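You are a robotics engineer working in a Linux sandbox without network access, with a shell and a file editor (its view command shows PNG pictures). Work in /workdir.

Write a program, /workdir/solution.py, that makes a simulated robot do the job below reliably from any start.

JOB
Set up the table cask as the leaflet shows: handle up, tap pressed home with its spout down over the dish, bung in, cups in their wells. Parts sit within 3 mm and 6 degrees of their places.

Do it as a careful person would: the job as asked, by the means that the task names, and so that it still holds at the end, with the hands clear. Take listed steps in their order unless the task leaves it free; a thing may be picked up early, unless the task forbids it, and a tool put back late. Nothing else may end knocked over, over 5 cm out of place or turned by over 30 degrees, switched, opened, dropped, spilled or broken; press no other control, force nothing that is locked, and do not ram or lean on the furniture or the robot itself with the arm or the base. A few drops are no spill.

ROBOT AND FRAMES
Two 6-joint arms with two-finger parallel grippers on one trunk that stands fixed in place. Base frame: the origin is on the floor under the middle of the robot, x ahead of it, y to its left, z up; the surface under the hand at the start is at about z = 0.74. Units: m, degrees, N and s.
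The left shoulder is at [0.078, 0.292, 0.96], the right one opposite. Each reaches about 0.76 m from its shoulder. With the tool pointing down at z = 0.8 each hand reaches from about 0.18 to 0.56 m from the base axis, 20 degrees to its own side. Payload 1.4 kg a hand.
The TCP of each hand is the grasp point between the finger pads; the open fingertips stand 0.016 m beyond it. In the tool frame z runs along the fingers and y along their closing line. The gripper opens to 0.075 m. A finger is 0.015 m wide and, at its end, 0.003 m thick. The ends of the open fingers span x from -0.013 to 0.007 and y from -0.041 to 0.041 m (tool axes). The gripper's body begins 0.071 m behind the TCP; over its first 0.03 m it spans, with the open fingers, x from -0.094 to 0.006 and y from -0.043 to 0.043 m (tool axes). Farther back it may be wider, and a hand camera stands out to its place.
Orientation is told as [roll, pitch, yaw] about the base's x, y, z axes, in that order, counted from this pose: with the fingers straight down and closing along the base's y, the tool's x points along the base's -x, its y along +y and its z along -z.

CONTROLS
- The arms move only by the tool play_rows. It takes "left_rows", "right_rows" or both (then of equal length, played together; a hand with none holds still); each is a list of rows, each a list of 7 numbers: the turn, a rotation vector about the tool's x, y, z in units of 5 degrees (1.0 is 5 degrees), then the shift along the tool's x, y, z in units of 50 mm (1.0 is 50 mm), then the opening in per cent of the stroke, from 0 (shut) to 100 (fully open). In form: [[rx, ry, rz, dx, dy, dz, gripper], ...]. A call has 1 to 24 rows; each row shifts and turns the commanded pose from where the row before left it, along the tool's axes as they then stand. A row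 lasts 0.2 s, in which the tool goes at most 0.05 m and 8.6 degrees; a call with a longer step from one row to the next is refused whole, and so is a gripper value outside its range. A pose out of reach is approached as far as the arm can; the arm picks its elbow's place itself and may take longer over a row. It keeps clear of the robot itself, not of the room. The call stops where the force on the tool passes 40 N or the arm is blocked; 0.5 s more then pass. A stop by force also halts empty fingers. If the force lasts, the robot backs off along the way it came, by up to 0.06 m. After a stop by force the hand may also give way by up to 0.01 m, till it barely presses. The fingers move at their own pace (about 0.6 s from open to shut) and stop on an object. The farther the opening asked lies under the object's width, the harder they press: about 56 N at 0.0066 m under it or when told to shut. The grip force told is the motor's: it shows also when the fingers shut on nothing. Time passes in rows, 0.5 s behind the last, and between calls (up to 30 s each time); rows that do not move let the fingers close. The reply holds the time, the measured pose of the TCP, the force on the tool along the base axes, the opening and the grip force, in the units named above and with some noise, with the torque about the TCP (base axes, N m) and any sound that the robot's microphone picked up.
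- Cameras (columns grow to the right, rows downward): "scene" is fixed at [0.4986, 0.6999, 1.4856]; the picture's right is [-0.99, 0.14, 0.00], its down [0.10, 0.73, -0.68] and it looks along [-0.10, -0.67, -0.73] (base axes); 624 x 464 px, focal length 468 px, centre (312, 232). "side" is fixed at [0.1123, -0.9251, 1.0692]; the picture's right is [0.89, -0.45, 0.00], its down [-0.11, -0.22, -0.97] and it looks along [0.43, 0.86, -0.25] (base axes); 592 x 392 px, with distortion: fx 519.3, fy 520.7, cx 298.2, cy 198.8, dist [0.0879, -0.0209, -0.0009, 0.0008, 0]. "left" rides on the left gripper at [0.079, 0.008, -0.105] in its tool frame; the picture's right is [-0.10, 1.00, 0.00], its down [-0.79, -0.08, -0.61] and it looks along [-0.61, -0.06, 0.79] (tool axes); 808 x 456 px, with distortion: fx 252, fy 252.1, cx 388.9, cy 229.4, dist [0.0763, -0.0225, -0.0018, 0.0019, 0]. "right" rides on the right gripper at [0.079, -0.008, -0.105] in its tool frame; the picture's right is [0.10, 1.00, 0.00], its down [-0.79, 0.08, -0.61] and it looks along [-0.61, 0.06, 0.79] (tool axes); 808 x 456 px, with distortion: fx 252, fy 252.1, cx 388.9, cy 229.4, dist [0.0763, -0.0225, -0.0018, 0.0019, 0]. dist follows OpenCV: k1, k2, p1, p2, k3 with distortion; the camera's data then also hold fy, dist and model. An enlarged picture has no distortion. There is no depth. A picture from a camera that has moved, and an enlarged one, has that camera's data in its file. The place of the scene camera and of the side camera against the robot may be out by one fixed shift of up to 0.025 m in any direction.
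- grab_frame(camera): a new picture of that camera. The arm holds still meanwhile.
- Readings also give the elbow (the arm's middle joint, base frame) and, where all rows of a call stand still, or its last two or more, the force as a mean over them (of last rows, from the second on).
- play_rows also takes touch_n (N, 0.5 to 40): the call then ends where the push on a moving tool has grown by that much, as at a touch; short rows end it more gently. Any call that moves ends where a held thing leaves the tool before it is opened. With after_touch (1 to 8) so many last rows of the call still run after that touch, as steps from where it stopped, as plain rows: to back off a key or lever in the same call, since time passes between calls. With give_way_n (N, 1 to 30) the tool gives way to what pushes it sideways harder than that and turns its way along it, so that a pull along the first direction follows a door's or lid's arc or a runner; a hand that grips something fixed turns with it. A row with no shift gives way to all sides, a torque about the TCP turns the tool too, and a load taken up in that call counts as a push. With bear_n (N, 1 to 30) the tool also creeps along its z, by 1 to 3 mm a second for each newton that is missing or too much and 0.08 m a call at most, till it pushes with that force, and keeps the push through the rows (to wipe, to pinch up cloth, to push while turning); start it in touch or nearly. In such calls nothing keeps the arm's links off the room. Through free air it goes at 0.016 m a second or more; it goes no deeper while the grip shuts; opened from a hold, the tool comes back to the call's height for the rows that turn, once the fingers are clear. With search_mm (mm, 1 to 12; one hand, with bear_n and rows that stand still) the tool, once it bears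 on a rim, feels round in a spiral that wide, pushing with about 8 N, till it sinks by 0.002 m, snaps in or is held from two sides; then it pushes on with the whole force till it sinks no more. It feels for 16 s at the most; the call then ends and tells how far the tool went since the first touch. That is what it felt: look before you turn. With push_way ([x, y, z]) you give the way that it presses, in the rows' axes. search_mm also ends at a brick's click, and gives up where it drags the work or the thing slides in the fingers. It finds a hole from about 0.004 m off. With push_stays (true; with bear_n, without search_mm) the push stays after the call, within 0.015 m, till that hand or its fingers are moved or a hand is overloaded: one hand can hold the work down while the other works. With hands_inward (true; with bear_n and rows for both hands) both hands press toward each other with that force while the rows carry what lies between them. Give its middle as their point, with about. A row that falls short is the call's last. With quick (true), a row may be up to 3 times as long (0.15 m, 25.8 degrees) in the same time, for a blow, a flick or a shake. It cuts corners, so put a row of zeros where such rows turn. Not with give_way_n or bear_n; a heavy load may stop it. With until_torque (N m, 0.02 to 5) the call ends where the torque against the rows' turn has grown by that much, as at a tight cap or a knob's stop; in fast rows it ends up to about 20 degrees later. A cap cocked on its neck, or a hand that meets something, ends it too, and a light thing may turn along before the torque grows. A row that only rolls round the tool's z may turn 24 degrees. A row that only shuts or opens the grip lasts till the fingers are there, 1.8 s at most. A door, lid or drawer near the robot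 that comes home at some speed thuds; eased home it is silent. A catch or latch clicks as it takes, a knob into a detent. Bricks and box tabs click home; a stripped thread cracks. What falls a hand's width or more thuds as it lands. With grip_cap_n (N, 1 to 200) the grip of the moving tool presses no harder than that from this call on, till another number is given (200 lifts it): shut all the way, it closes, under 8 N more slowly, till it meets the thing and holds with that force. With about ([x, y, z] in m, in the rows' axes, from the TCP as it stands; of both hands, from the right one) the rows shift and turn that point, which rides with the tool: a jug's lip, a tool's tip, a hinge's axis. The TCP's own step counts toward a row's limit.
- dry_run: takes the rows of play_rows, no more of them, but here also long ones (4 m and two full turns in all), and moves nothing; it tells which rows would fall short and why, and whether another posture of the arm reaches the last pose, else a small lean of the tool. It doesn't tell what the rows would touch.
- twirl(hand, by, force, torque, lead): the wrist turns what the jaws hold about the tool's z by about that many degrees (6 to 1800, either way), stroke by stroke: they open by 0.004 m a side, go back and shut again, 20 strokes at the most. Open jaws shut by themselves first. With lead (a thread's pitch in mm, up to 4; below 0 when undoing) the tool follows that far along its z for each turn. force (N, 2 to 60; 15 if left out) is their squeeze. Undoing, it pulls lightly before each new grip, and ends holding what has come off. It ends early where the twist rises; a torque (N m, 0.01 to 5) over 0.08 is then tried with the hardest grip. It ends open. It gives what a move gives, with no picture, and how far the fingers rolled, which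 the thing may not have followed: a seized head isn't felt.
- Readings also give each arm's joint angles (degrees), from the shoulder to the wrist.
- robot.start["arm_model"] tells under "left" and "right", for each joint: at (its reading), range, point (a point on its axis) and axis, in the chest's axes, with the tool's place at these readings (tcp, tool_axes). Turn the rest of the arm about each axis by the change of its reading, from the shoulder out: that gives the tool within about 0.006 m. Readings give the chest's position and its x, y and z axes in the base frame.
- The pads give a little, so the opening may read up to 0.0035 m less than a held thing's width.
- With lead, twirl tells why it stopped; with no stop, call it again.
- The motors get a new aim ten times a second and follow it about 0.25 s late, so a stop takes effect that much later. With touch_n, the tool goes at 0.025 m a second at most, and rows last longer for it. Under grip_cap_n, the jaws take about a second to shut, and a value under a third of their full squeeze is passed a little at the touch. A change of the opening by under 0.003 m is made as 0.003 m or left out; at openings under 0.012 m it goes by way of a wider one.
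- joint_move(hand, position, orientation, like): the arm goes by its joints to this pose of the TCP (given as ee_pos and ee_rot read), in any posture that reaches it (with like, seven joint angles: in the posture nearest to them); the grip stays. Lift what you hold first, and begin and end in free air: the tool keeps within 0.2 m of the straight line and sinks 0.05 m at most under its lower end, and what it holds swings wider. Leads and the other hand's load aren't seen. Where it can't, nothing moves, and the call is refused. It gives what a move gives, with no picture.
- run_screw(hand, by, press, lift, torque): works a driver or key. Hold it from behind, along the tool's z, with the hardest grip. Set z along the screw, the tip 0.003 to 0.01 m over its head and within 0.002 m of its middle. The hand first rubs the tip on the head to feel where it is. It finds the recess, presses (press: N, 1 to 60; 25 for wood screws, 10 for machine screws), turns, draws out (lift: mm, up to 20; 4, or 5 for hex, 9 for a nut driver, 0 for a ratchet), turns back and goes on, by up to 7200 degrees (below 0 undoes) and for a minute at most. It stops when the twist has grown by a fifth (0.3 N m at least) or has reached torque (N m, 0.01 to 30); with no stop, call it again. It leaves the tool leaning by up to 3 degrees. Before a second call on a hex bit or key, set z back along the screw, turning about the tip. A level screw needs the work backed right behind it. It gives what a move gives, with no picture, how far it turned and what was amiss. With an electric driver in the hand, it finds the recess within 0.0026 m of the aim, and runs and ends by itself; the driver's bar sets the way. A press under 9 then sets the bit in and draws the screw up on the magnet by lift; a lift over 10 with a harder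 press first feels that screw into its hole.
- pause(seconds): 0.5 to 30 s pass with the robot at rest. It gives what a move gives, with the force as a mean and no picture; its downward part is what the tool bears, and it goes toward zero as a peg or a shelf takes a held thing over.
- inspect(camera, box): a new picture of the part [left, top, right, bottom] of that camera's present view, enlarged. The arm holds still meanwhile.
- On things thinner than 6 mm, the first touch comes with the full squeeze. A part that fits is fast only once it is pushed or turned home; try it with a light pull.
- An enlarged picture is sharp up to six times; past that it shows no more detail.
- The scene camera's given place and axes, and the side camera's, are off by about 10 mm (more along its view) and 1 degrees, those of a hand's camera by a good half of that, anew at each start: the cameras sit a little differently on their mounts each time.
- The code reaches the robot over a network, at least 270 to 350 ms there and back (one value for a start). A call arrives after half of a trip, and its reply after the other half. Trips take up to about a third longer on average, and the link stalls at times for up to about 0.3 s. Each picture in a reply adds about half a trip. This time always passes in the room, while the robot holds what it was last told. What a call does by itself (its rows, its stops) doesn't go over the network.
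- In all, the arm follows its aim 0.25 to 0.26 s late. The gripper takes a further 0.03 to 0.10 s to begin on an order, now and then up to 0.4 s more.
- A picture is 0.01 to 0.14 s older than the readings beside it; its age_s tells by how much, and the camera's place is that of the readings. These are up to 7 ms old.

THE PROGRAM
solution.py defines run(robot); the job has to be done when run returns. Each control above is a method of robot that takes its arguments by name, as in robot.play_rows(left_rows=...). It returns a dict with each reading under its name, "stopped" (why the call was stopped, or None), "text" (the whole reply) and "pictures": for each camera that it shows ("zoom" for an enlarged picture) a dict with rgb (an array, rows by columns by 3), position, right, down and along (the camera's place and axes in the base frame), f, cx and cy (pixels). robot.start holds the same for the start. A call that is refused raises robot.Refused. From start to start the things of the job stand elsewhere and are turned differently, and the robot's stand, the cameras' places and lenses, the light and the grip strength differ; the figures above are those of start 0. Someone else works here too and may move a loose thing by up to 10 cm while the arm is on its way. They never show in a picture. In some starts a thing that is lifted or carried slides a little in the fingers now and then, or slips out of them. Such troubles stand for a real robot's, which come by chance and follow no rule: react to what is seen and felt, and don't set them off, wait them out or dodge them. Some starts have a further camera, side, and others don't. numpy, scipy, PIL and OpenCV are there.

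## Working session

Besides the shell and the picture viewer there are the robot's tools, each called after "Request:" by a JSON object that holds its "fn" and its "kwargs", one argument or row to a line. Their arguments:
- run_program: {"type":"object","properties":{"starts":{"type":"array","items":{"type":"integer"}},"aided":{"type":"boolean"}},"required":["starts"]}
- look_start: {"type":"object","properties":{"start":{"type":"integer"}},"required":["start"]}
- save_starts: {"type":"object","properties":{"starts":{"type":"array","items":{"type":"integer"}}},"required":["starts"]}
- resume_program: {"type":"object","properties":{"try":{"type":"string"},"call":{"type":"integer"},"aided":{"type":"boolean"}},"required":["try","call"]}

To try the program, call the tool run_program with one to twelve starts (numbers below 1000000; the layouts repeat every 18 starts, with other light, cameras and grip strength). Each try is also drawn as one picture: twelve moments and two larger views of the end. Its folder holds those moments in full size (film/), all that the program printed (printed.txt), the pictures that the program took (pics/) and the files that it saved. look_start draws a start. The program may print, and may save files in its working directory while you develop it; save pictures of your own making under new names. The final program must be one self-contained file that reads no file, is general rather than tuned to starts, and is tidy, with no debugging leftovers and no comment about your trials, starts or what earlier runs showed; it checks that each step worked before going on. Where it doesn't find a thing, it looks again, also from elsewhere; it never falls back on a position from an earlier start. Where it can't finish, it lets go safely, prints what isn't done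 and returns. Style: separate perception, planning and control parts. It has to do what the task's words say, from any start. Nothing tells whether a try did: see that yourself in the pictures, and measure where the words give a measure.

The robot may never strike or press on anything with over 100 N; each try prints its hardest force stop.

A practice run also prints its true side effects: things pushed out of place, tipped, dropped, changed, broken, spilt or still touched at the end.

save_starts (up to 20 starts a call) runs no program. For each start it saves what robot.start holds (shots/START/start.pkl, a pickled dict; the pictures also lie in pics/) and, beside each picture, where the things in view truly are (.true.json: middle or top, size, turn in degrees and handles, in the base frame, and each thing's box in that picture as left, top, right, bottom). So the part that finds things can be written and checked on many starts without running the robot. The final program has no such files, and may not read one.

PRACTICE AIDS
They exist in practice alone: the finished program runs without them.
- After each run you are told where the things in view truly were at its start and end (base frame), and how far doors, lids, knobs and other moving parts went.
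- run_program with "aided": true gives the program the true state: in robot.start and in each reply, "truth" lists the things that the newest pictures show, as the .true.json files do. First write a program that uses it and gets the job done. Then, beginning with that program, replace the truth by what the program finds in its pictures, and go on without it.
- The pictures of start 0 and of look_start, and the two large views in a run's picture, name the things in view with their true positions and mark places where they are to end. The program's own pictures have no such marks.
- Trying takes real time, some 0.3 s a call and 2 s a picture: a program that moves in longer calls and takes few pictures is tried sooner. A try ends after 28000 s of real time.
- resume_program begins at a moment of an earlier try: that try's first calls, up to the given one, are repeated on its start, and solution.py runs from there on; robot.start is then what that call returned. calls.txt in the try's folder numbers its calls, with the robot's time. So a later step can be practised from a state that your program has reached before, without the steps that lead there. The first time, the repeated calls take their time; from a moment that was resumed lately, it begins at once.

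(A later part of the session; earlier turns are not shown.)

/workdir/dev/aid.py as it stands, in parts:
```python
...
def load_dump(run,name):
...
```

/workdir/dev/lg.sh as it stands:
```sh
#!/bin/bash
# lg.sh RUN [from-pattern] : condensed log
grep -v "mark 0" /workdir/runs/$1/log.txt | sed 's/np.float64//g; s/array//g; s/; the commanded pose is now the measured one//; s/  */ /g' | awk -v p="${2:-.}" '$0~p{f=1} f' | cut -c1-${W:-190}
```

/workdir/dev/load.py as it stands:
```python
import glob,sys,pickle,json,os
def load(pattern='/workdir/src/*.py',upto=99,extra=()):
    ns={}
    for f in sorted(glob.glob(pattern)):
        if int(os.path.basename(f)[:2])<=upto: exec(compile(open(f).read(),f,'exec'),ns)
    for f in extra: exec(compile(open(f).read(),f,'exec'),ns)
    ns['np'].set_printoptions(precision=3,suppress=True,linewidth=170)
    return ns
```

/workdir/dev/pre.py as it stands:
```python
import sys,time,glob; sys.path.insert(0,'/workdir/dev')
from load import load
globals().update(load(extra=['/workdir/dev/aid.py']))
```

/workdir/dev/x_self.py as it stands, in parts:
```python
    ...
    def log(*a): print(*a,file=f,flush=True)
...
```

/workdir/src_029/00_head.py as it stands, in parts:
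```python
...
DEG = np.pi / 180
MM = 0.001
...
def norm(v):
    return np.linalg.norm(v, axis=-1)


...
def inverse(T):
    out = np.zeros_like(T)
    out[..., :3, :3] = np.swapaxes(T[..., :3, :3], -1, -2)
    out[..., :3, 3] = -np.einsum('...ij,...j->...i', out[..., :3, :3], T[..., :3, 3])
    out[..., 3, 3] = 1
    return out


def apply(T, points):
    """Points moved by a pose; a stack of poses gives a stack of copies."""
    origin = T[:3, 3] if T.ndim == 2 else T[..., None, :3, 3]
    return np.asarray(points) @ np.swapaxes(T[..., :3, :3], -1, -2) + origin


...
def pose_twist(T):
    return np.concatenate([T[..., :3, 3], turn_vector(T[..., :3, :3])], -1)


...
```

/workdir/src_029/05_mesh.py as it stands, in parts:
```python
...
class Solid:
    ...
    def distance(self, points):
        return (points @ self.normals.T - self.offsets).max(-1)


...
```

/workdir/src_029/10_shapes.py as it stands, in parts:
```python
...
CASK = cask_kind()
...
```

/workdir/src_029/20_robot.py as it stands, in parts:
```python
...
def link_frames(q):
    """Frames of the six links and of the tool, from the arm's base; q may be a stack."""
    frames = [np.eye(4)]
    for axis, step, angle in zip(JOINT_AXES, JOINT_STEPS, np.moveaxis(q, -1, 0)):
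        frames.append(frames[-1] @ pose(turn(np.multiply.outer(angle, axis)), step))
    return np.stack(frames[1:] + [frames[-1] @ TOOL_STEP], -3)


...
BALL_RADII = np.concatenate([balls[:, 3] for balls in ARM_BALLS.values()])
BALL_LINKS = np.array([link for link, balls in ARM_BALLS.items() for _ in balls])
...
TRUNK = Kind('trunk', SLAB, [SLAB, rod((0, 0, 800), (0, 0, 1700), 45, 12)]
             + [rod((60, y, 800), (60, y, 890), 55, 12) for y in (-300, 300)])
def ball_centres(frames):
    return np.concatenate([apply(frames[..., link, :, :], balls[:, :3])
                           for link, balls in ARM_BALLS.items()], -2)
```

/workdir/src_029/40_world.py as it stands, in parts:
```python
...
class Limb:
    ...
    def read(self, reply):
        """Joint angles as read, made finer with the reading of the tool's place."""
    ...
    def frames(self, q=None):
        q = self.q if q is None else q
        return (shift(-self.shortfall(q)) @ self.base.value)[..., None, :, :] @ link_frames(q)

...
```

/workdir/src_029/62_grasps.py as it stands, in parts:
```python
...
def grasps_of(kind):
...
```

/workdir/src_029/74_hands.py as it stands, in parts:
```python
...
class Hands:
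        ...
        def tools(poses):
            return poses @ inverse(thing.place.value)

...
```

```bash
cd /workdir && cat > dev/t1.py <<'E'
exec(open('/workdir/dev/pre.py').read())
import os,re
np.set_printoptions(precision=1,suppress=True,linewidth=170)
for run in sorted(glob.glob('/workdir/runs/02[5679]_start*')):
    r=os.path.basename(run); L=open(run+'/log.txt').read().split('\n')
    for f in sorted(glob.glob(run+'/w*.pkl')):
        n=os.path.basename(f)[:-4]
        try: w,d=load_dump(r,n)
        except Exception as e: continue
        c=int(n[1:5]); tr=[x for x in L if x[:4].strip()==str(c) and 'TROUBLE' in x]
        for l in w.limbs:
            A=l.root@link_frames(l.aim)[6]
            a=pose_twist(inverse(l.root@link_frames(l.reading)[6])@A); b=pose_twist(inverse(l.root@link_frames(l.q)[6])@A); t=pose_twist(inverse(l.T)@A)
            blocked=bool(tr) and 'blocked' in tr[0] and l.name in tr[0]
            if blocked or norm(a[3:])>5*DEG or norm(b[3:])>9*DEG: print(r,n,l.name[0],'BLOCKED' if blocked else '       ',f'read {norm(a[:3])/MM:.0f}mm {norm(a[3:])/DEG:.1f}  joints-true {norm(b[:3])/MM:.0f}mm {norm(b[3:])/DEG:.1f} true {norm(t[:3])/MM:.0f}mm {norm(t[3:])/DEG:.1f}',(l.aim-l.reading)/DEG,tr[0][-45:] if tr else '')
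E
OMP_NUM_THREADS=1 python dev/t1.py | cut -c1-200 | awk '{k=$1 $4 $6; if(k!=p)print; p=k}' | head -60
```

```text
025_start10 w0084 l         read 17mm 2.3  joints-true 46mm 10.6 true 31mm 10.7 [ 0.1 -1.9 -0.5  0.1 -0.   0.3] 
025_start10 w0124 l         read 17mm 1.4  joints-true 50mm 10.6 true 45mm 10.7 [-0.3 -2.3  0.7  0.3 -0.5 -0.3] 
025_start10 w0147t l         read 16mm 2.3  joints-true 48mm 10.8 true 40mm 10.9 [-0.3 -1.5 -0.3 -0.4 -0.6 -0.5] e fingers @ ['run', 'approach', 'check_grip']
025_start10 w0151 l         read 16mm 2.2  joints-true 48mm 10.8 true 40mm 10.8 [-0.2 -1.4 -0.4 -0.3 -0.5 -0.4] 
025_start10 w0185 l         read 21mm 2.3  joints-true 51mm 10.9 true 44mm 11.0 [-0.3 -1.8 -1.   0.6 -0.3 -0.5] 
025_start10 w0281t l         read 21mm 5.3  joints-true 49mm 12.3 true 51mm 12.1 [ 0.5 -0.3 -0.7 -4.6  0.7 -0.3] e fingers @ ['run', 'approach', 'check_grip']
025_start10 w0316 l         read 18mm 2.4  joints-true 44mm 9.6 true 54mm 9.3 [ 0.6 -1.5 -0.9  0.   0.6  0.1] 
025_start10 w0473 l         read 15mm 2.5  joints-true 40mm 9.7 true 37mm 9.3 [ 0.3 -1.5 -0.7  0.3  0.9  0.6] 
025_start10 w0560 l         read 6mm 1.4  joints-true 23mm 9.5 true 8mm 9.2 [-0.4 -1.6  0.1  0.4  0.7 -0.2] 
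025_start10 w0585t l         read 14mm 1.5  joints-true 44mm 9.1 true 41mm 8.9 [-0.4 -1.7  1.  -0.9 -0.  -0.1] e measured one @ ['travel', 'follow', 'play']
025_start10 w0588 l         read 17mm 2.0  joints-true 47mm 9.6 true 43mm 9.4 [-0.4 -1.7  0.6 -0.9  0.  -0.1] 
025_start10 w0590t l         read 22mm 2.5  joints-true 52mm 10.1 true 50mm 9.9 [-0.4 -1.8 -0.2 -0.5  0.2 -0.1] e measured one @ ['travel', 'follow', 'play']
025_start10 w0600 l         read 13mm 1.7  joints-true 44mm 9.3 true 41mm 9.1 [-0.4 -1.7  1.2 -1.2  0.1 -0.1] 
025_start10 w0602t l         read 22mm 2.6  joints-true 52mm 10.3 true 50mm 10.0 [-0.3 -2.1  0.4 -0.9  0.3 -0. ] e measured one @ ['travel', 'follow', 'play']
025_start10 w0606 l         read 22mm 2.4  joints-true 52mm 10.0 true 50mm 9.8 [-0.3 -1.6 -0.6 -0.1  0.3 -0. ] 
025_start10 w0608t l         read 15mm 1.5  joints-true 45mm 9.1 true 42mm 8.9 [-0.4 -1.6  0.4 -0.3  0.  -0. ] e measured one @ ['travel', 'follow', 'play']
025_start11 w0261t r         read 21mm 5.2  joints-true 27mm 9.6 true 23mm 8.8 [ 0.3 -1.9  0.5  2.   4.8 -1.2] re it was @ ['put_down', 'check_grip', 'see']
025_start11 w0316t l         read 17mm 5.1  joints-true 19mm 3.0 true 17mm 3.0 [ 0.5  0.5 -1.6  0.4  5.  -0.4] e fingers @ ['run', 'approach', 'check_grip']
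025_start11 w0320 l         read 17mm 5.0  joints-true 19mm 2.9 true 17mm 2.9 [ 0.5  0.4 -1.4  0.2  4.9 -0.5] the cask @ ['attempt', 'fill', 'empty_hands']
025_start13 w0310t r         read 21mm 5.6  joints-true 40mm 11.3 true 31mm 10.8 [ 0.2 -0.4  0.3 -5.1  1.4  0.4] e fingers @ ['run', 'approach', 'check_grip']
025_start13 w0314 r         read 23mm 5.8  joints-true 41mm 11.5 true 32mm 11.0 [ 0.2 -0.5  0.2 -5.1  1.4  0.4] 
025_start16 w0244t r         read 44mm 7.8  joints-true 55mm 9.5 true 49mm 8.7 [ 0.5 -3.5  0.2 -4.5  1.3  0.2]  fingers @ ['fill', 'put_down', 'check_grip']
025_start16 w0647 l         read 52mm 8.1  joints-true 69mm 11.3 true 65mm 10.4 [ 0.2 -2.7 -3.2 -2.2 -0.6  0. ] 
025_start20 w0319 r         read 55mm 8.1  joints-true 82mm 13.4 true 71mm 12.6 [-0.2 -3.  -2.8 -2.4  0.6 -0.2] 
025_start20 w0364 r         read 52mm 7.6  joints-true 78mm 12.9 true 67mm 12.0 [-0.1 -2.9 -2.5 -2.4  0.8 -0.4] 
025_start20 w0533t l BLOCKED read 40mm 7.2  joints-true 57mm 10.8 true 59mm 10.8 [ 0.  -0.6 -2.1 -4.2  1.2  0.2] he measured one @ ['glide', 'follow', 'play']
025_start20 w0537 l         read 40mm 7.2  joints-true 57mm 10.9 true 59mm 10.9 [ 0.  -0.6 -2.1 -4.2  1.2  0.2] 
025_start20 w0807 r         read 60mm 8.9  joints-true 87mm 14.3 true 76mm 13.3 [-0.2 -3.1 -3.2 -2.6  1.  -0.2] 
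025_start22 w0112 l         read 8mm 0.8  joints-true 40mm 9.5 true 33mm 8.8 [ 0.5 -1.6  1.   0.4  0.9  0.6] 
025_start22 w0149 l         read 21mm 2.4  joints-true 44mm 10.6 true 30mm 9.8 [ 0.4 -1.9 -0.6  0.3  0.1  0.6] 
025_start22 w0196 l         read 17mm 2.2  joints-true 44mm 10.0 true 30mm 9.4 [ 0.1 -1.5 -1.1  0.7  0.8  0.5] 
025_start6 w0582 l         read 62mm 9.4  joints-true 67mm 8.6 true 60mm 7.9 [ 0.1 -2.9 -3.1 -3.5 -1.   0.2] 
025_start7 w0331t l BLOCKED read 32mm 5.5  joints-true 53mm 10.8 true 50mm 10.7 [ 0.1 -1.2 -1.1 -3.2 -0.3 -0. ] e measured one @ ['travel', 'follow', 'play']
025_start7 w0343t l BLOCKED read 34mm 5.6  joints-true 55mm 10.6 true 50mm 10.5 [ 0.2 -1.2 -1.2 -3.3 -0.2 -0.1] e measured one @ ['travel', 'follow', 'play']
025_start7 w0404t r         read 48mm 9.8  joints-true 67mm 13.7 true 59mm 12.7 [ 0.3 -2.5  0.3 -7.5  1.5 -0.2] s @ ['empty_hands', 'put_down', 'check_grip']
025_start7 w0407 r         read 48mm 9.9  joints-true 67mm 13.7 true 59mm 12.7 [ 0.3 -2.4  0.2 -7.5  1.5 -0.3] 
025_start8 w0336t r         read 34mm 8.2  joints-true 41mm 8.9 true 34mm 8.2 [ 0.5 -0.3 -1.1 -6.4  1.1  0.6] e fingers @ ['run', 'approach', 'check_grip']
025_start8 w0340 r         read 35mm 8.3  joints-true 41mm 8.8 true 34mm 8.1 [ 0.5 -0.3 -1.1 -6.4  1.1  0.7] 
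025_start8 w0543 r         read 60mm 9.1  joints-true 66mm 9.7 true 60mm 9.0 [-0.1 -3.1 -2.9 -3.1  0.7 -0.3] 
025_start9 w0398 l         read 62mm 9.5  joints-true 76mm 13.8 true 68mm 13.3 [ 0.2 -3.3 -2.7 -3.5 -1.1  0.2] 
027_start23 w0482 r         read 61mm 9.4  joints-true 62mm 7.8 true 55mm 6.9 [-0.1 -3.1 -2.7 -3.8  0.5 -0.3] 
027_start25 w0307t r BLOCKED read 48mm 7.2  joints-true 78mm 11.5 true 72mm 11.2 [ 0.  -1.4 -1.8 -4.  -0.5  0.3] measured one @ ['put_down', 'follow', 'play']
027_start25 w0310t r BLOCKED read 47mm 7.2  joints-true 76mm 11.4 true 70mm 11.1 [ 0.1 -1.5 -1.7 -4.  -0.6  0.3] he measured one @ ['glide', 'follow', 'play']
027_start25 w0315 r         read 47mm 7.1  joints-true 76mm 11.5 true 70mm 11.2 [ 0.1 -1.5 -1.8 -4.  -0.6  0.3] 
027_start25 w0322t r BLOCKED read 50mm 7.4  joints-true 77mm 12.5 true 72mm 12.3 [ 0.1 -1.5 -1.8 -4.1  0.2  0.2] measured one @ ['put_down', 'follow', 'play']
027_start25 w0325t r BLOCKED read 49mm 7.5  joints-true 75mm 12.5 true 70mm 12.3 [ 0.1 -1.5 -1.8 -4.1  0.3  0.1] he measured one @ ['glide', 'follow', 'play']
027_start25 w0330 r         read 48mm 7.4  joints-true 76mm 12.7 true 71mm 12.5 [ 0.1 -1.5 -1.8 -4.1  0.3  0.2] 
027_start25 w0340t r BLOCKED read 55mm 8.4  joints-true 82mm 13.1 true 76mm 12.9 [ 0.  -1.5 -1.8 -5.  -0.1  0.2] measured one @ ['put_down', 'follow', 'play']
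027_start25 w0343t r BLOCKED read 47mm 7.1  joints-true 73mm 11.7 true 68mm 11.5 [ 0.1 -1.5 -1.8 -3.8 -0.1  0.2] he measured one @ ['glide', 'follow', 'play']
027_start25 w0348 r         read 47mm 7.1  joints-true 74mm 11.9 true 69mm 11.7 [ 0.1 -1.4 -1.8 -3.8 -0.1  0.2] 
027_start25 w0355t r BLOCKED read 53mm 8.4  joints-true 79mm 13.6 true 76mm 13.5 [ 0.1 -1.5 -1.8 -5.   0.3  0.2] measured one @ ['put_down', 'follow', 'play']
027_start25 w0358t r BLOCKED read 50mm 7.9  joints-true 75mm 13.0 true 71mm 12.9 [ 0.1 -1.6 -1.7 -4.6  0.4  0.1] he measured one @ ['glide', 'follow', 'play']
027_start25 w0363 r         read 50mm 7.9  joints-true 76mm 13.2 true 72mm 13.1 [ 0.1 -1.6 -1.7 -4.6  0.4  0.1] 
027_start25 w0370t r BLOCKED read 52mm 8.2  joints-true 78mm 11.9 true 74mm 11.7 [ 0.1 -1.5 -1.8 -5.  -0.7  0.4] measured one @ ['put_down', 'follow', 'play']
027_start25 w0373t r BLOCKED read 47mm 7.3  joints-true 71mm 10.9 true 68mm 10.8 [ 0.1 -1.4 -1.7 -4.2 -0.9  0.4] he measured one @ ['glide', 'follow', 'play']
027_start25 w0378 r         read 46mm 7.3  joints-true 72mm 11.1 true 69mm 11.0 [ 0.1 -1.4 -1.7 -4.2 -0.9  0.4] 
027_start25 w0385t r BLOCKED read 53mm 8.0  joints-true 79mm 12.8 true 75mm 12.7 [ 0.2 -1.5 -1.8 -4.6  0.2  0.3] measured one @ ['put_down', 'follow', 'play']
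027_start25 w0388t r BLOCKED read 50mm 7.6  joints-true 75mm 12.4 true 72mm 12.3 [ 0.1 -1.5 -1.8 -4.3  0.1  0.2] he measured one @ ['glide', 'follow', 'play']
027_start25 w0393 r         read 49mm 7.6  joints-true 76mm 12.5 true 72mm 12.3 [ 0.1 -1.5 -1.8 -4.3  0.1  0.2] 
027_start28 w0123 l         read 20mm 2.5  joints-true 50mm 10.6 true 33mm 10.1 [ 0.4 -1.7 -1.1  0.6  0.6  0.8] 
```

```bash
cd /workdir && cat > dev/t1.py <<'E'
exec(open('/workdir/dev/pre.py').read())
np.set_printoptions(precision=3,suppress=True,linewidth=170)
w,d=load_dump('029_start27','w0319'); l=w.limbs[1]; print(l.zero.value/DEG)
g=grasps_of(CASK); k=np.argsort(norm(g.tools[:,:3,3]/MM-[0,79,86])+20*norm(g.tools[:,:3,2]-[0,-.2,-1]))[:2]
for q in ([24,42,87,59,-6,43],[57,7,127,29,51,68],[63,9,129,28,59,75],[64,5,126,36,61,75],[59,11,108,9,58,34]):
    q=np.array(q)*DEG; fr=l.frames(q); b=ball_centres(fr)
    dist=np.min([s.distance(b) for s in TRUNK.solids],0)-BALL_RADII; dist[BALL_LINKS==1]=9
    print(q/DEG,fr[6,:3,3],'arm-trunk',dist.min().round(3),BALL_LINKS[dist.argmin()],end=' ')
    for j in k:
        T=fr[6]@inverse(g.tools[j]); p=apply(T,CASK.points)
        print('| cask',apply(T,CASK.middle),np.min([s.distance(p) for s in TRUNK.solids]).round(3),(cdist(p,b[BALL_LINKS<3])-BALL_RADII[BALL_LINKS<3]).min().round(3),end=' ')
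    print()
w,d=load_dump('029_start38','w0232t'); l=w.limbs[1];A=l.root@link_frames(l.aim)[6]; print(pose_twist(inverse(l.T)@A))
E
OMP_NUM_THREADS=1 python dev/t1.py; for s in 24 34 25; do echo == $s; case $s in 24) p="FILL tap";n=70;; 34) p="^ 5[0-9][0-9] .*FILL cup";n=34;; 25) p="FILL tap";n=52;; esac; W=135 dev/lg.sh 029_start$s "$p" | head -$n | sed 's/ cask \[.*//' ; done
```

```text
[ 0.093  0.568  0.209  1.261  0.772 -2.455]
[24. 42. 87. 59. -6. 43.] [ 0.374 -0.105  0.824] arm-trunk 0.15 6 | cask [ 0.317 -0.086  0.814] 0.077 0.175 | cask [ 0.314 -0.102  0.814] 0.073 0.174 
[ 57.   7. 127.  29.  51.  68.] [ 0.322 -0.087  0.893] arm-trunk 0.021 6 | cask [ 0.305 -0.081  0.834] 0.049 0.171 | cask [ 0.3   -0.096  0.836] 0.041 0.171 
[ 63.   9. 129.  28.  59.  75.] [ 0.31  -0.077  0.89 ] arm-trunk -0.001 6 | cask [ 0.3   -0.072  0.829] 0.046 0.166 | cask [ 0.295 -0.088  0.831] 0.038 0.167 
[ 64.   5. 126.  36.  61.  75.] [ 0.306 -0.081  0.922] arm-trunk 0.027 6 | cask [ 0.298 -0.078  0.861] 0.044 0.165 | cask [ 0.293 -0.093  0.863] 0.036 0.165 
[ 59.  11. 108.   9.  58.  34.] [0.395 0.012 1.017] arm-trunk 0.119 2 | cask [0.396 0.013 0.955] 0.145 0.162 | cask [ 0.395 -0.004  0.957] 0.146 0.163 
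[-0.078  0.006 -0.006  0.005 -0.184 -0.031]
== 24
 332 724 FILL tap [0.497 0.117 0.844]
 332 724 plan ('left', 'T', (40.9), 48, ([11., 1., 28.]), ([-1. , -0.2, -0. ])) 11s
 350 776 track tap main 0.91 ['scene', 'side', 'left'] [ 1.8 3.8 2.3 0.1 -0.1 6.5]
 350 776 picked 45.9 [-1.8 1.9 -3.8 7.2 -0.9 0.1]
 350 776 plan ('left', 'T', (34.9), 48, ([15., 0., 30.]), ([-1., -0., 0.])) 1s
 351 782 STOPPED play_rows row 12 (left hand): the held thing left the tool
 352 783 TROUBLE stopped in row 12 (left hand): the held thing left the tool @ ['travel', 'follow', 'play']
 358 785 identify scene tap [0.583 0.359] -> None
 359 785 identify scene tap [0.603 0.413] -> None
 362 785 identify scene tap [0.419 0.339] -> ('tap', ([0.423, 0.317, 0.749]), 146, ([ 1. , 0.2, -0. ]))
 362 785 FILL tap [0.497 0.117 0.844]
 362 785 plan ('left', 'A', (34.9), 4, ([19., 21., 28.]), ([-1. , -0.2, 0. ])) 8s
 376 832 picked 3.9 [-3.4 0.1 -0.4 -0.3 0.1 -0. ]
 376 832 plan ('left', 'A', (31.3), 6, ([19., 24., 28.]), ([-1. , -0.2, 0. ])) 1s
 381 842 put down tap air [-2.3 5.6 -1.1 0.7 0.3 0.1]
 381 842 plan ('right', '', (23.1), 18, ([-0., -1., 43.]), ([ 0., -0., -1.])) 4s
 402 893 picked 16.7 [ 0.4 0. -0.8 0.4 -0.2 -2.5]
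 402 893 plan ('right', '', (20.4), 19, ([-1., -1., 44.]), ([ 0., 0., -1.])) 1s
 447 1014 line_up J3 10 rocks 11.82 seen 14.68
 470 1082 line_up J3 10 rocks 14.69 seen 15.57
 493 1151 line_up J3 10 rocks 13.15 seen 13.85
 515 1218 line_up J3 10 rocks 14.04 seen 13.45
 538 1286 line_up J3 10 rocks 14.42 seen 13.88
 560 1353 line_up J3 10 rocks 17.64 seen 18.40
 563 1360 helper left most 17 [ 0.3 -0.9 -0.3] pusher 97
 567 1365 pushed [-3.3 6.4 11. 0.8 0.7 -0. ]
 571 1372 pushed [-3.3 6.7 11.1 0.7 0.6 -0.1]
 575 1380 pushed [-3.2 7.1 11.1 0.6 0.8 -0.5]
 575 1380 tap False at 12 N drift 4
 595 1444 line_up J3 10 rocks 16.96 seen 12.38
 617 1512 line_up J3 10 rocks 17.00 seen 15.90
 639 1578 line_up J3 10 rocks 17.63 seen 16.48
 662 1647 line_up J3 10 rocks 17.26 seen 16.84
 684 1714 line_up J3 10 rocks 16.42 seen 16.74
 707 1782 line_up J3 10 rocks 15.60 seen 15.29
 711 1790 helper left most 17 [ 0.3 -0.9 -0.3] pusher 98
 715 1795 pushed [ 1.9 8.8 11. 1.1 -0. 1.2]
 719 1802 pushed [ 1.9 8.9 11.1 1. -0. 1. ]
 723 1810 pushed [ 1.8 8.8 11.1 0.9 0. 0.9]
 723 1810 tap False at 12 N drift 3
 742 1873 line_up J3 10 rocks 16.33 seen 12.07
 764 1940 line_up J3 10 rocks 15.84 seen 15.29
 787 2008 line_up J3 10 rocks 17.01 seen 16.25
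 810 2077 line_up J3 10 rocks 17.84 seen 16.16
 833 2145 TROUBLE the tap has slid in the fingers @ ['run', 'enter', 'check_grip']
 843 2160 FILL tap [0.498 0.117 0.844]
 843 2160 plan ('left', 'A', (28.0), 4, ([ 3., 29., 28.]), ([ 0.5, -0.9, -0. ])) 6s
 862 2223 lag right [-2. 0.8 1.8 1. -0.2 -3.3] path [[55, 55, 123, -89, 44, 24], [-19, 6, 105, 20, 24, 10], [-50, -7, 96, 63, 9, 2], [-
 867 2229 picked 4.1 [ 0. 0.1 0.7 0.2 -1.7 0.1]
 867 2229 plan ('left', 'A', (24.1), 6, ([ 3., 28., 28.]), ([ 0.5, -0.9, 0. ])) 1s
 872 2238 put down tap air [ 2.8 1.9 -1.1 0.3 -0.4 0.5]
 872 2238 plan ('right', '', (16.6), 18, ([ 0., 0., 43.]), ([-0. , -0.2, -1. ])) 1s
 881 2258 track tap main 0.78 ['right'] [-0.1 -0.1 -0. 0. 0. -0. ]
 895 2296 track tap main 0.84 ['scene', 'side', 'right'] [-6. 0.7 -0.9 0.6 0.6 0. ]
 895 2296 picked 16.3 [12.4 0. -1.4 0.4 2.1 0.7]
 895 2296 plan ('right', '', (11.1), 18, ([ -3., -11., 46.]), ([-0. , -0.2, -1. ])) 1s
 935 2406 line_up J3 10 rocks 0.88 seen 1.15
 949 2461 line_up J3 10 rocks 1.34 seen 2.29
 955 2474 line_up J3 2 rocks 0.15 seen 0.47
 957 2480 helper left most 22 [ 0.2 -0.7 -0.7] pusher 63
 962 2485 pushed [ 0.7 0.1 4.5 -0.4 0.6 0.2]
 967 2493 pushed [ 0.4 0.2 1.6 -0. 0.5 -0. ]
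 972 2501 pushed [ 0.4 -0.1 1.5 -0.3 0.4 0.3]
 977 2509 pushed [ 0.4 0.1 1.4 -0.2 0.5 0.4]
 982 2517 pushed [ 0.3 0.2 1.4 -0.3 0.5 0.5]
 987 2525 pushed [ 0.4 0.1 1.4 -0.3 0.4 0.7]
 992 2533 pushed [ 0.4 -0.1 1.3 -0.5 0.6 0.8]
 997 2541 pushed [ 0.3 0. 1.8 -0.9 0.5 0.7]
1002 2550 pushed [ 0.3 -0. 1.5 -1. 0.7 1.2]
1007 2558 pushed [ 0.4 0.1 1.5 -1.1 0.6 1. ]
== 34
== 25
 384 854 FILL tap [0.467 0.135 0.844]
 384 854 plan ('left', '', (20.6), 49, ([ 9., 1., 34.]), ([-0.8, -0.1, -0.6])) 4s
 397 900 missed? opening 0.0 [ 1.2 -3.6 -1.3 0.6 0.2 0.1]
 397 900 TROUBLE the tap is not where it was @ ['bring', 'pick', 'grasp']
 405 905 identify scene tap [ 0.176 -0.18 ] -> None
 406 905 identify scene tap [ 0.173 -0.129] -> None
 407 905 identify scene tap [ 0.177 -0.163] -> None
 408 905 identify scene tap [ 0.172 -0.302] -> None
 409 905 identify side tap [ 0.61 -0.607] -> None
 410 905 identify side tap [ 0.526 -0.544] -> None
 411 905 identify side tap [ 0.201 -0.518] -> None
 412 905 identify side tap [ 0.64 -0.525] -> None
 413 905 identify side tap [ 0.747 -0.13 ] -> None
 416 905 identify left tap [0.316 0.224] -> ('tap', ([0.315, 0.223, 0.748]), 23, ([ 1. , 0.2, -0. ]))
 416 905 FILL tap [0.467 0.135 0.844]
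 416 905 plan ('left', 'T', (30.1), 4, ([18., 22., 28.]), ([-1. , -0.3, -0. ])) 18s
 431 973 picked 4.2 [ 0.3 0.2 -0.3 -0. 1.3 0.2]
 431 973 plan ('left', 'T', (27.2), 6, ([19., 23., 28.]), ([-1. , -0.3, -0. ])) 4s
 443 996 put down tap table [-0.4 2.3 0.5 -0.1 0.3 0.6]
 443 996 plan ('left', '', (21.2), 49, ([ 9., 1., 34.]), ([-0.8, -0.1, -0.6])) 2s
 456 1021 picked 47.3 [ 0.9 -0.2 0.6 2.4 0. 2.5]
 456 1021 plan ('left', 'T', (29.5), 49, ([ 9., 1., 33.]), ([-0.8, -0.1, -0.6])) 24s
 460 1043 track tap main 0.89 ['scene', 'left'] [-5.2 -0.8 -1.2 -0.6 -1.3 6.5]
 460 1043 TROUBLE the tap has slid in the fingers @ ['bring', 'put_down', 'check_grip']
 463 1046 FILL tap [0.468 0.136 0.844]
 463 1046 plan ('left', 'T', (27.9), 48, ([14., -0., 34.]), ([-0.8, 0. , -0.6])) 29s
 473 1079 put down tap table [-0.1 1.7 -0.6 0.3 0.5 1.2]
 473 1079 plan ('left', '', (20.5), 49, ([ 9., 1., 34.]), ([-0.8, -0.1, -0.6])) 3s
 485 1099 picked 47.6 [ 0. -0.8 0.4 -0.4 -0.4 1.8]
 485 1099 plan ('left', '', (11.6), 50, ([ 8., 2., 34.]), ([-0.8, -0.1, -0.6])) 2s
 506 1145 track tap main 0.91 ['scene', 'left'] [-3. -0.8 -0.6 -1.6 -2.7 8.4]
 506 1145 TROUBLE the tap has slid in the fingers @ ['run', 'approach', 'check_grip']
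 512 1156 FILL tap [0.47 0.137 0.845]
 512 1156 plan ('left', 'T', (24.1), 48, ([13., -0., 34.]), ([-0.8, -0. , -0.5])) 9s
 526 1196 put down tap table [ 0.3 -1.1 -2.9 0.1 0.4 1.3]
 526 1196 plan ('left', '', (16.3), 49, ([ 9., 1., 34.]), ([-0.8, -0.1, -0.6])) 2s
 538 1216 track tap main 0.93 ['scene', 'left'] [ 1.2 2.8 -3. 3. -0.1 5.8]
 538 1216 picked 46.3 [ 2. 0.9 -1.9 3.6 1. 5.2]
 538 1216 plan ('left', 'T', (23.7), 48, ([12., 1., 34.]), ([-0.8, -0.1, -0.6])) 11s
 548 1242 put down tap table [-0.1 -0.3 -0.4 -1. 0.4 1.4]
 548 1242 plan ('left', '', (16.3), 49, ([ 9., 1., 34.]), ([-0.8, -0.1, -0.6])) 2s
 560 1262 track tap main 0.86 ['scene', 'left'] [ 1.1 3.2 -2.5 2.9 -0.6 4. ]
 560 1262 picked 46.3 [ 2. 0.5 -1.9 2.2 0.3 4.4]
 560 1262 plan ('left', 'T', (23.4), 48, ([12., 1., 34.]), ([-0.8, -0.1, -0.6])) 21s
 570 1292 put down tap table [-0.1 0.1 -1.8 -0.1 0.6 1.1]
 570 1292 plan ('left', '', (16.4), 49, ([ 9., 1., 34.]), ([-0.8, -0.1, -0.6])) 2s
 582 1312 track tap main 0.93 ['scene', 'left'] [ 1.1 4.5 -3. 2.5 -0.6 7.3]
 582 1312 picked 46.0 [ 1.9 1.4 -2.6 5.4 0.7 6.4]
 582 1312 plan ('left', 'T', (24.2), 48, ([12., 0., 34.]), ([-0.8, -0. , -0.6])) 11s
 592 1340 put down tap table [0.1 0.2 0.4 0.3 0.6 1.3]
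 592 1340 plan ('left', '', (16.2), 49, ([ 9., 1., 34.]), ([-0.8, -0.1, -0.6])) 4s
 604 1360 track tap main 0.9 ['scene', 'left'] [ 1.1 3. -3.3 2.2 -0.3 5.1]
```

```bash
cd /workdir && wc -l src/* && cat src/70_arm.py
```

```text
   124 src/00_head.py
   147 src/05_mesh.py
   141 src/10_shapes.py
   121 src/20_robot.py
   260 src/30_edges.py
   411 src/40_world.py
   177 src/45_eyes.py
   278 src/50_finder.py
   163 src/60_space.py
   241 src/62_grasps.py
    69 src/63_seats.py
   293 src/64_plan.py
    92 src/66_tow.py
   280 src/70_arm.py
   297 src/74_hands.py
   259 src/80_job.py
  3353 total


# ======================================================================================
# Control: moving a soft arm along true joint angles
# ======================================================================================

DROOP = np.array([0, 0.2, 0.15, 0, 0, 0]) * DEG
FRICTION = np.array([0.35, 0.5, 0.7, 0.8, 0.55, 0.55]) * DEG
FRICTION_PER_LOAD = np.array([0, 0.08, 0, 0, 0, 0]) * DEG
ROCKING = np.array([0.95, 2.4, -1.9, 1.7, 1.3, 1.2]) * DEG
SHAKING = 0.6 * ROCKING * (-1) ** (np.add.outer(np.arange(20), [3, 0, 0, 0, 3, 3]) // 2)
SCATTER = np.array([0.1, 0.17, 0.2, 0.13, 0.06, 0.08]) * DEG
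EXTRA_DELAY = np.array([0, 0, 0, 0.1, 0.1, 0.1])
ROW_TIME = 0.2
FAST, BRISK, SLOW, GENTLE = 0.16, 0.08, 0.04, 0.03
EVERY_JOINT = np.ones(6, bool)
NO_FORCE = np.zeros(3)


class Trouble(Exception):
    """Something did not go as planned; the step can be tried again."""


class Blocked(Trouble):
    """The arm has stopped against something."""


class Stumped(Trouble):
    """There is no plan, and little hope that another try finds one."""


class Strayed(Trouble):
    def __init__(self, thing):
        super().__init__(f'the {thing.kind.name} is not where it was')
        self.thing = thing


class Arm:
    """Commands for one arm.

    droop is how far its joints would hang off their aims without friction. exit is the way back to
    free air while the hand is at work among things. gripped is the opening at which the jaws
    took hold. snapped tells that a part was heard to go home.
    """

    def __init__(self, robot, world, limb):
        self.robot, self.world, self.limb = robot, world, limb
        self.droop = DROOP
        self.friction = FRICTION.copy()
        self.grip = 100.0
        self.gripped = 0.0
        self.exit = None
        self.snapped = False

    def note(self, reply):
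        for limb in self.world.limbs:
            limb.note(reply)
        self.snapped |= 'snap' in reply['text']

    def told_tool(self, aims):
        return self.limb.root @ link_frames(aims)[..., 6, :, :]

    def take_over(self):
        """Gives the arm its present place as an absolute aim, from which the rows then count."""
        limb = self.limb
        aim = np.clip(self.aims(limb.q), JOINT_LOW - 2 * DEG, JOINT_HIGH + 2 * DEG)
        tool = self.told_tool(aim)
        angles = Rotation.from_matrix(tool[:3, :3] * [-1, 1, -1]).as_euler('xyz', degrees=True)
        with contextlib.suppress(self.robot.Refused):
            reply = self.robot.joint_move(hand=limb.name, position=tool[:3, 3].tolist(),
                                          orientation=angles.tolist(), like=limb.as_told(aim))
            limb.aim = limb.read(reply) if reply['stopped'] else aim
            self.note(reply)

    def rows(self, aims):
        """The rows that lead from the present aim through these."""
        tools = self.told_tool(np.r_[[self.limb.aim], aims])
        moves = pose_twist(inverse(tools[:-1]) @ tools[1:])
        return np.c_[moves[:, 3:] / (5 * DEG), moves[:, :3] / (50 * MM), np.full(len(moves), self.grip)]

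    def play(self, aims, partner=None, partner_aims=None, **options):
        """Leads the motors through these aims, a row each. Raises Trouble if the arm is stopped.

        The other arm, if given as partner, goes through aims of its own in the same rows.
        """
        arms = [self, partner] if partner else [self]
        paths = np.clip([aims, partner_aims] if partner else [aims], JOINT_LOW - 2 * DEG, JOINT_HIGH + 2 * DEG)
        steps = [np.array([arm.limb.aim for arm in arms])]
        for step in np.swapaxes(paths, 0, 1):
            for count in itertools.count(2):
                parts = np.linspace(steps[-1], step, count)
                moves = pose_twist(inverse(self.told_tool(parts[:-1])) @ self.told_tool(parts[1:]))
                if norm(moves[..., :3]).max() < 48 * MM and norm(moves[..., 3:]).max() < 8.3 * DEG:
                    break
            steps += list(parts[1:])
        for first in range(1, len(steps), 24):
            part = dict(zip(arms, np.swapaxes(steps[first:first + 24], 0, 1)))
            rows = {arm.limb.name + '_rows': arm.rows(part[arm]).tolist() for arm in arms}
            reply = self.robot.play_rows(**rows, **options)
            for arm in arms:
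                arm.limb.aim = arm.limb.read(reply) if reply['stopped'] else part[arm][-1]
            self.note(reply)
            if reply['stopped']:
                for arm in arms:
                    arm.take_over()
                raise (Blocked if 'blocked' in reply['stopped'] else Trouble)(reply['stopped'])

    def rest(self, seconds=0.6):
        self.note(self.robot.pause(seconds=seconds))

    def jaws(self, opening, force=200):
        self.grip = float(np.clip(100 * opening / STROKE, 0, 100))
        self.play([self.limb.aim] * 3, grip_cap_n=force)

    def holds(self):
        """Whether the jaws still have what they took."""
        return self.limb.opening > max(0.35 * self.gripped, 0.6 * MM)

    def aims(self, q, ways=0, force=NO_FORCE, point=np.zeros(3)):
        """Aims that bring the joints to the true angles q, each moving the way given by ways.

        With force, the point of the hand (in the tool's frame) also presses with it.
        """
        limb = self.limb
        frames = link_frames(q)

        def torques_of(force, point):
            return joint_torques(frames, frames[..., 6, :3, :3] @ point + frames[..., 6, :3, 3], force)

        weight = own_weight(frames)
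        load = sum(torques_of(thing.kind.mass * GRAVITY, apply(inverse(limb.T), thing.middle))
                   for thing in self.world.riders(limb))
        lead = (ways * (self.friction + FRICTION_PER_LOAD * abs(weight + load)) - self.droop
                + (torques_of(force, point) - load) / STIFFNESS)
        return q - limb.error(weight - STIFFNESS * lead) + lead

    def learn_droop(self, change):
        self.droop = DROOP + np.clip(self.droop + change - DROOP, -1.8 * DEG, 1.8 * DEG)

    def bearable(self, aim, q):
        """A call that ends with the arm far behind its aim counts as blocked. Gives an aim nearer to q, if needed."""
        reading = q - self.limb.error(self.limb.torques)
        lag = pose_twist(inverse(self.told_tool(reading)) @ self.told_tool(aim))
        excess = max(norm(lag[:3]) / (62 * MM), norm(lag[3:]) / (8 * DEG))
        return reading + (aim - reading) / excess if excess > 1 else None

    def follow(self, path, speed=FAST):
        """Goes from where the arm is through the true joint angles of path."""
        path = np.r_[[self.limb.q], path]
        lengths = np.maximum(joint_distance(path[1:], path[:-1]),
                             norm(np.diff(path[:, 3:], axis=0)) * 0.27)
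        total = np.r_[0, np.cumsum(lengths)]
        if total[-1] < 0.2 * MM:
            return
        count = 1 + int(total[-1] / (speed * ROW_TIME))
        paces = np.r_[0.5, np.ones(count), 0.6, 0.3] if speed > SLOW else np.ones(count)
        marks = np.r_[0, np.cumsum(paces)] / paces.sum() * total[-1]
        q = np.stack([np.interp(marks, total, column) for column in path.T], -1)
        steps = np.diff(q, axis=0)
        ways, way = [], np.zeros(6)
        for step in steps:
            way = np.clip(way + step / (0.12 * DEG), -1, 1)
            ways.append(way)
        ahead = np.r_[steps[1:], np.zeros((1, 6))] * EXTRA_DELAY / ROW_TIME
        aims = self.aims(q[1:], np.array(ways)) + ahead
        for end in [*range(17, len(aims) - 1, 18), len(aims) - 1]:
            eased = self.bearable(aims[end], q[end + 1])
            self.play([*aims[end - end % 18:end], *[aims[end]] * (2 if eased is None else 5),
                       aims[end] if eased is None else eased])
        if speed == SLOW:
            beyond = np.clip(self.limb.q - q[-1], -0.6 * DEG, 0.6 * DEG) * (abs(q[-1] - q[0]) > 1.2 * DEG)
            self.learn_droop(0.25 * beyond)
            self.friction -= 0.25 * beyond * way

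    def angles_for(self, tools, point=np.zeros(3)):
        q = self.limb.reach(tools, point)
        if np.any(self.limb.margin(q) < -1 * DEG):
            raise Trouble('out of reach')
        return q

    def glide(self, tool, speed=SLOW):
        """Goes the straight way to a pose of the tool."""
        start = self.limb.T
        shares = np.linspace(0, 1, 3 + int(norm(tool[:3, 3] - start[:3, 3]) / (10 * MM)))[1:]
        self.follow(self.angles_for(part_way(start, tool, shares)), speed)

    def withdraw(self, distance):
        """Goes back along exit, as far as the arm can."""
        way, self.exit = self.exit, None
        for share in (1, 0.7, 0.4):
            tool = shift(way * distance * share) @ self.limb.T
            if self.limb.margin(self.limb.reach(tool)) > 0:
                return self.glide(tool)

    def relax(self):
        """Stays in place with no push left in the motors."""
        self.play([self.aims(self.limb.q)] * 2)

    def rock(self, q, joints=EVERY_JOINT):
        """Rocks some joints about q with a dying swing, which friction can't stop far from q."""
        limb = self.limb
        middle = self.aims(np.where(joints, q, limb.q))
        swing = np.repeat(np.r_[np.linspace(1, 0.37, 10) * (-1) ** np.arange(10), 0], 2)
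        self.play(middle + swing[:, None] * ROCKING * joints)
        self.learn_droop(0.5 * np.clip(limb.q - q, -0.6 * DEG, 0.6 * DEG) * joints)

    def levers(self, point):
        """How a point of the hand and the hand's turn change with each joint."""
        frames = self.limb.frames()
        return jacobian(frames, apply(frames[6], point))

    def settle(self, tool, tolerance):
        """Rocks those joints into place that keep the tool from this pose."""
        for _ in range(3):
            q = self.angles_for(tool)
            if norm(tool[:3, 3] - self.limb.T[:3, 3]) > tolerance:
                off = abs(q - self.limb.q) * norm(self.levers(np.zeros(3))[:3].T)
                self.rock(q, off > min(0.4 * tolerance, 0.9 * off.max()))

    def lead_joint(self, point, way):
        """The joint that, turning alone, takes a point of the hand most nearly along way."""
        levers = self.levers(point)[:3].T
        return int(np.argmax(abs(unit(levers) @ way) * (norm(levers) > 0.1) - [0, 0, 0, 0.1, 0.1, 1]))

    def line_up(self, tool, point, way, gap, tolerance, tries=10):
        """Stands gap short of a pose, so that one joint alone can take a point of the hand there.

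        Gives how far the point would miss its place.
        """
        limb = self.limb
        tool = limb.frames(self.angles_for(tool, point))[6]
        lead = self.lead_joint(point, way)
        others = np.arange(6) != lead
        for attempt in range(tries + 1):
            J = self.levers(point)
            drive = J[:, lead] / (J[:3, lead] @ way)
            miss = np.r_[apply(tool, point) - apply(limb.T, point),
                         turn_vector(tool[:3, :3] @ limb.T[:3, :3].T)]
            ahead = miss[:3] @ way
            miss -= drive * ahead
            J = J - np.outer(drive, way @ J[:3])
            placed = 0.6 * gap < ahead < 2 * gap and norm(miss[3:]) < 1.3 * DEG
            if placed and norm(miss[:3]) < tolerance or attempt == tries:
                return norm(miss[:3])
            if not placed or norm(miss[:3]) > 5 * MM:
                q = self.angles_for(tool)
                q[lead] -= gap / (self.levers(point)[:3, lead] @ way)
                self.rock(q, others if 0.6 * gap < ahead < 2 * gap else EVERY_JOINT)
                continue
            options = []
            for count in (1, 2, 3):
                for joints in map(list, itertools.combinations(np.flatnonzero(others), count)):
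                    scale = np.r_[np.ones(3), np.full(3, tolerance / (1.5 * DEG))]
                    A, b = J[:, joints] * scale[:, None], miss * scale
                    step = np.linalg.lstsq(A, b, rcond=None)[0]
                    options.append((np.sum((A @ step - b) ** 2) + np.sum((A * SCATTER[joints]) ** 2), joints, step))
            _, joints, step = min(options, key=lambda option: option[0])
            q = limb.q
            q[joints] += step
            self.rock(q, np.isin(np.arange(6), joints))

    def advance(self, point, way, distance):
        """Takes a point of the hand along way by turning one joint, while friction holds the rest."""
        limb = self.limb
        lead = self.lead_joint(point, way)
        step = np.eye(6)[lead] * distance / (self.levers(point)[:3, lead] @ way)
        shares = np.r_[np.linspace(0, 1, 3 + int(distance / (5 * MM))), 1, 1]
        goal = limb.q + step
        self.play(self.aims(limb.q + shares[:, None] * step, np.sign(step)))
        for _ in range(3):
            if (goal - limb.q)[lead] / step[lead] * distance > 2 * MM:
                self.play([limb.aim + np.sign(step) * 0.3 * DEG] * 2)

    def press(self, tool, point, force):
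        """Goes to a pose while a point of the hand presses with a force; shaking overcomes friction."""
        start, q = self.limb.q, self.angles_for(tool, point)
        shares = np.minimum(np.arange(1, 21) / 10, 1)[:, None]
        aims = self.aims(start + shares * (q - start), 0, shares * force, point)
        with contextlib.suppress(Blocked):
            self.play(np.r_[aims + SHAKING, aims[-1:], [self.aims(q)] * 2])
```

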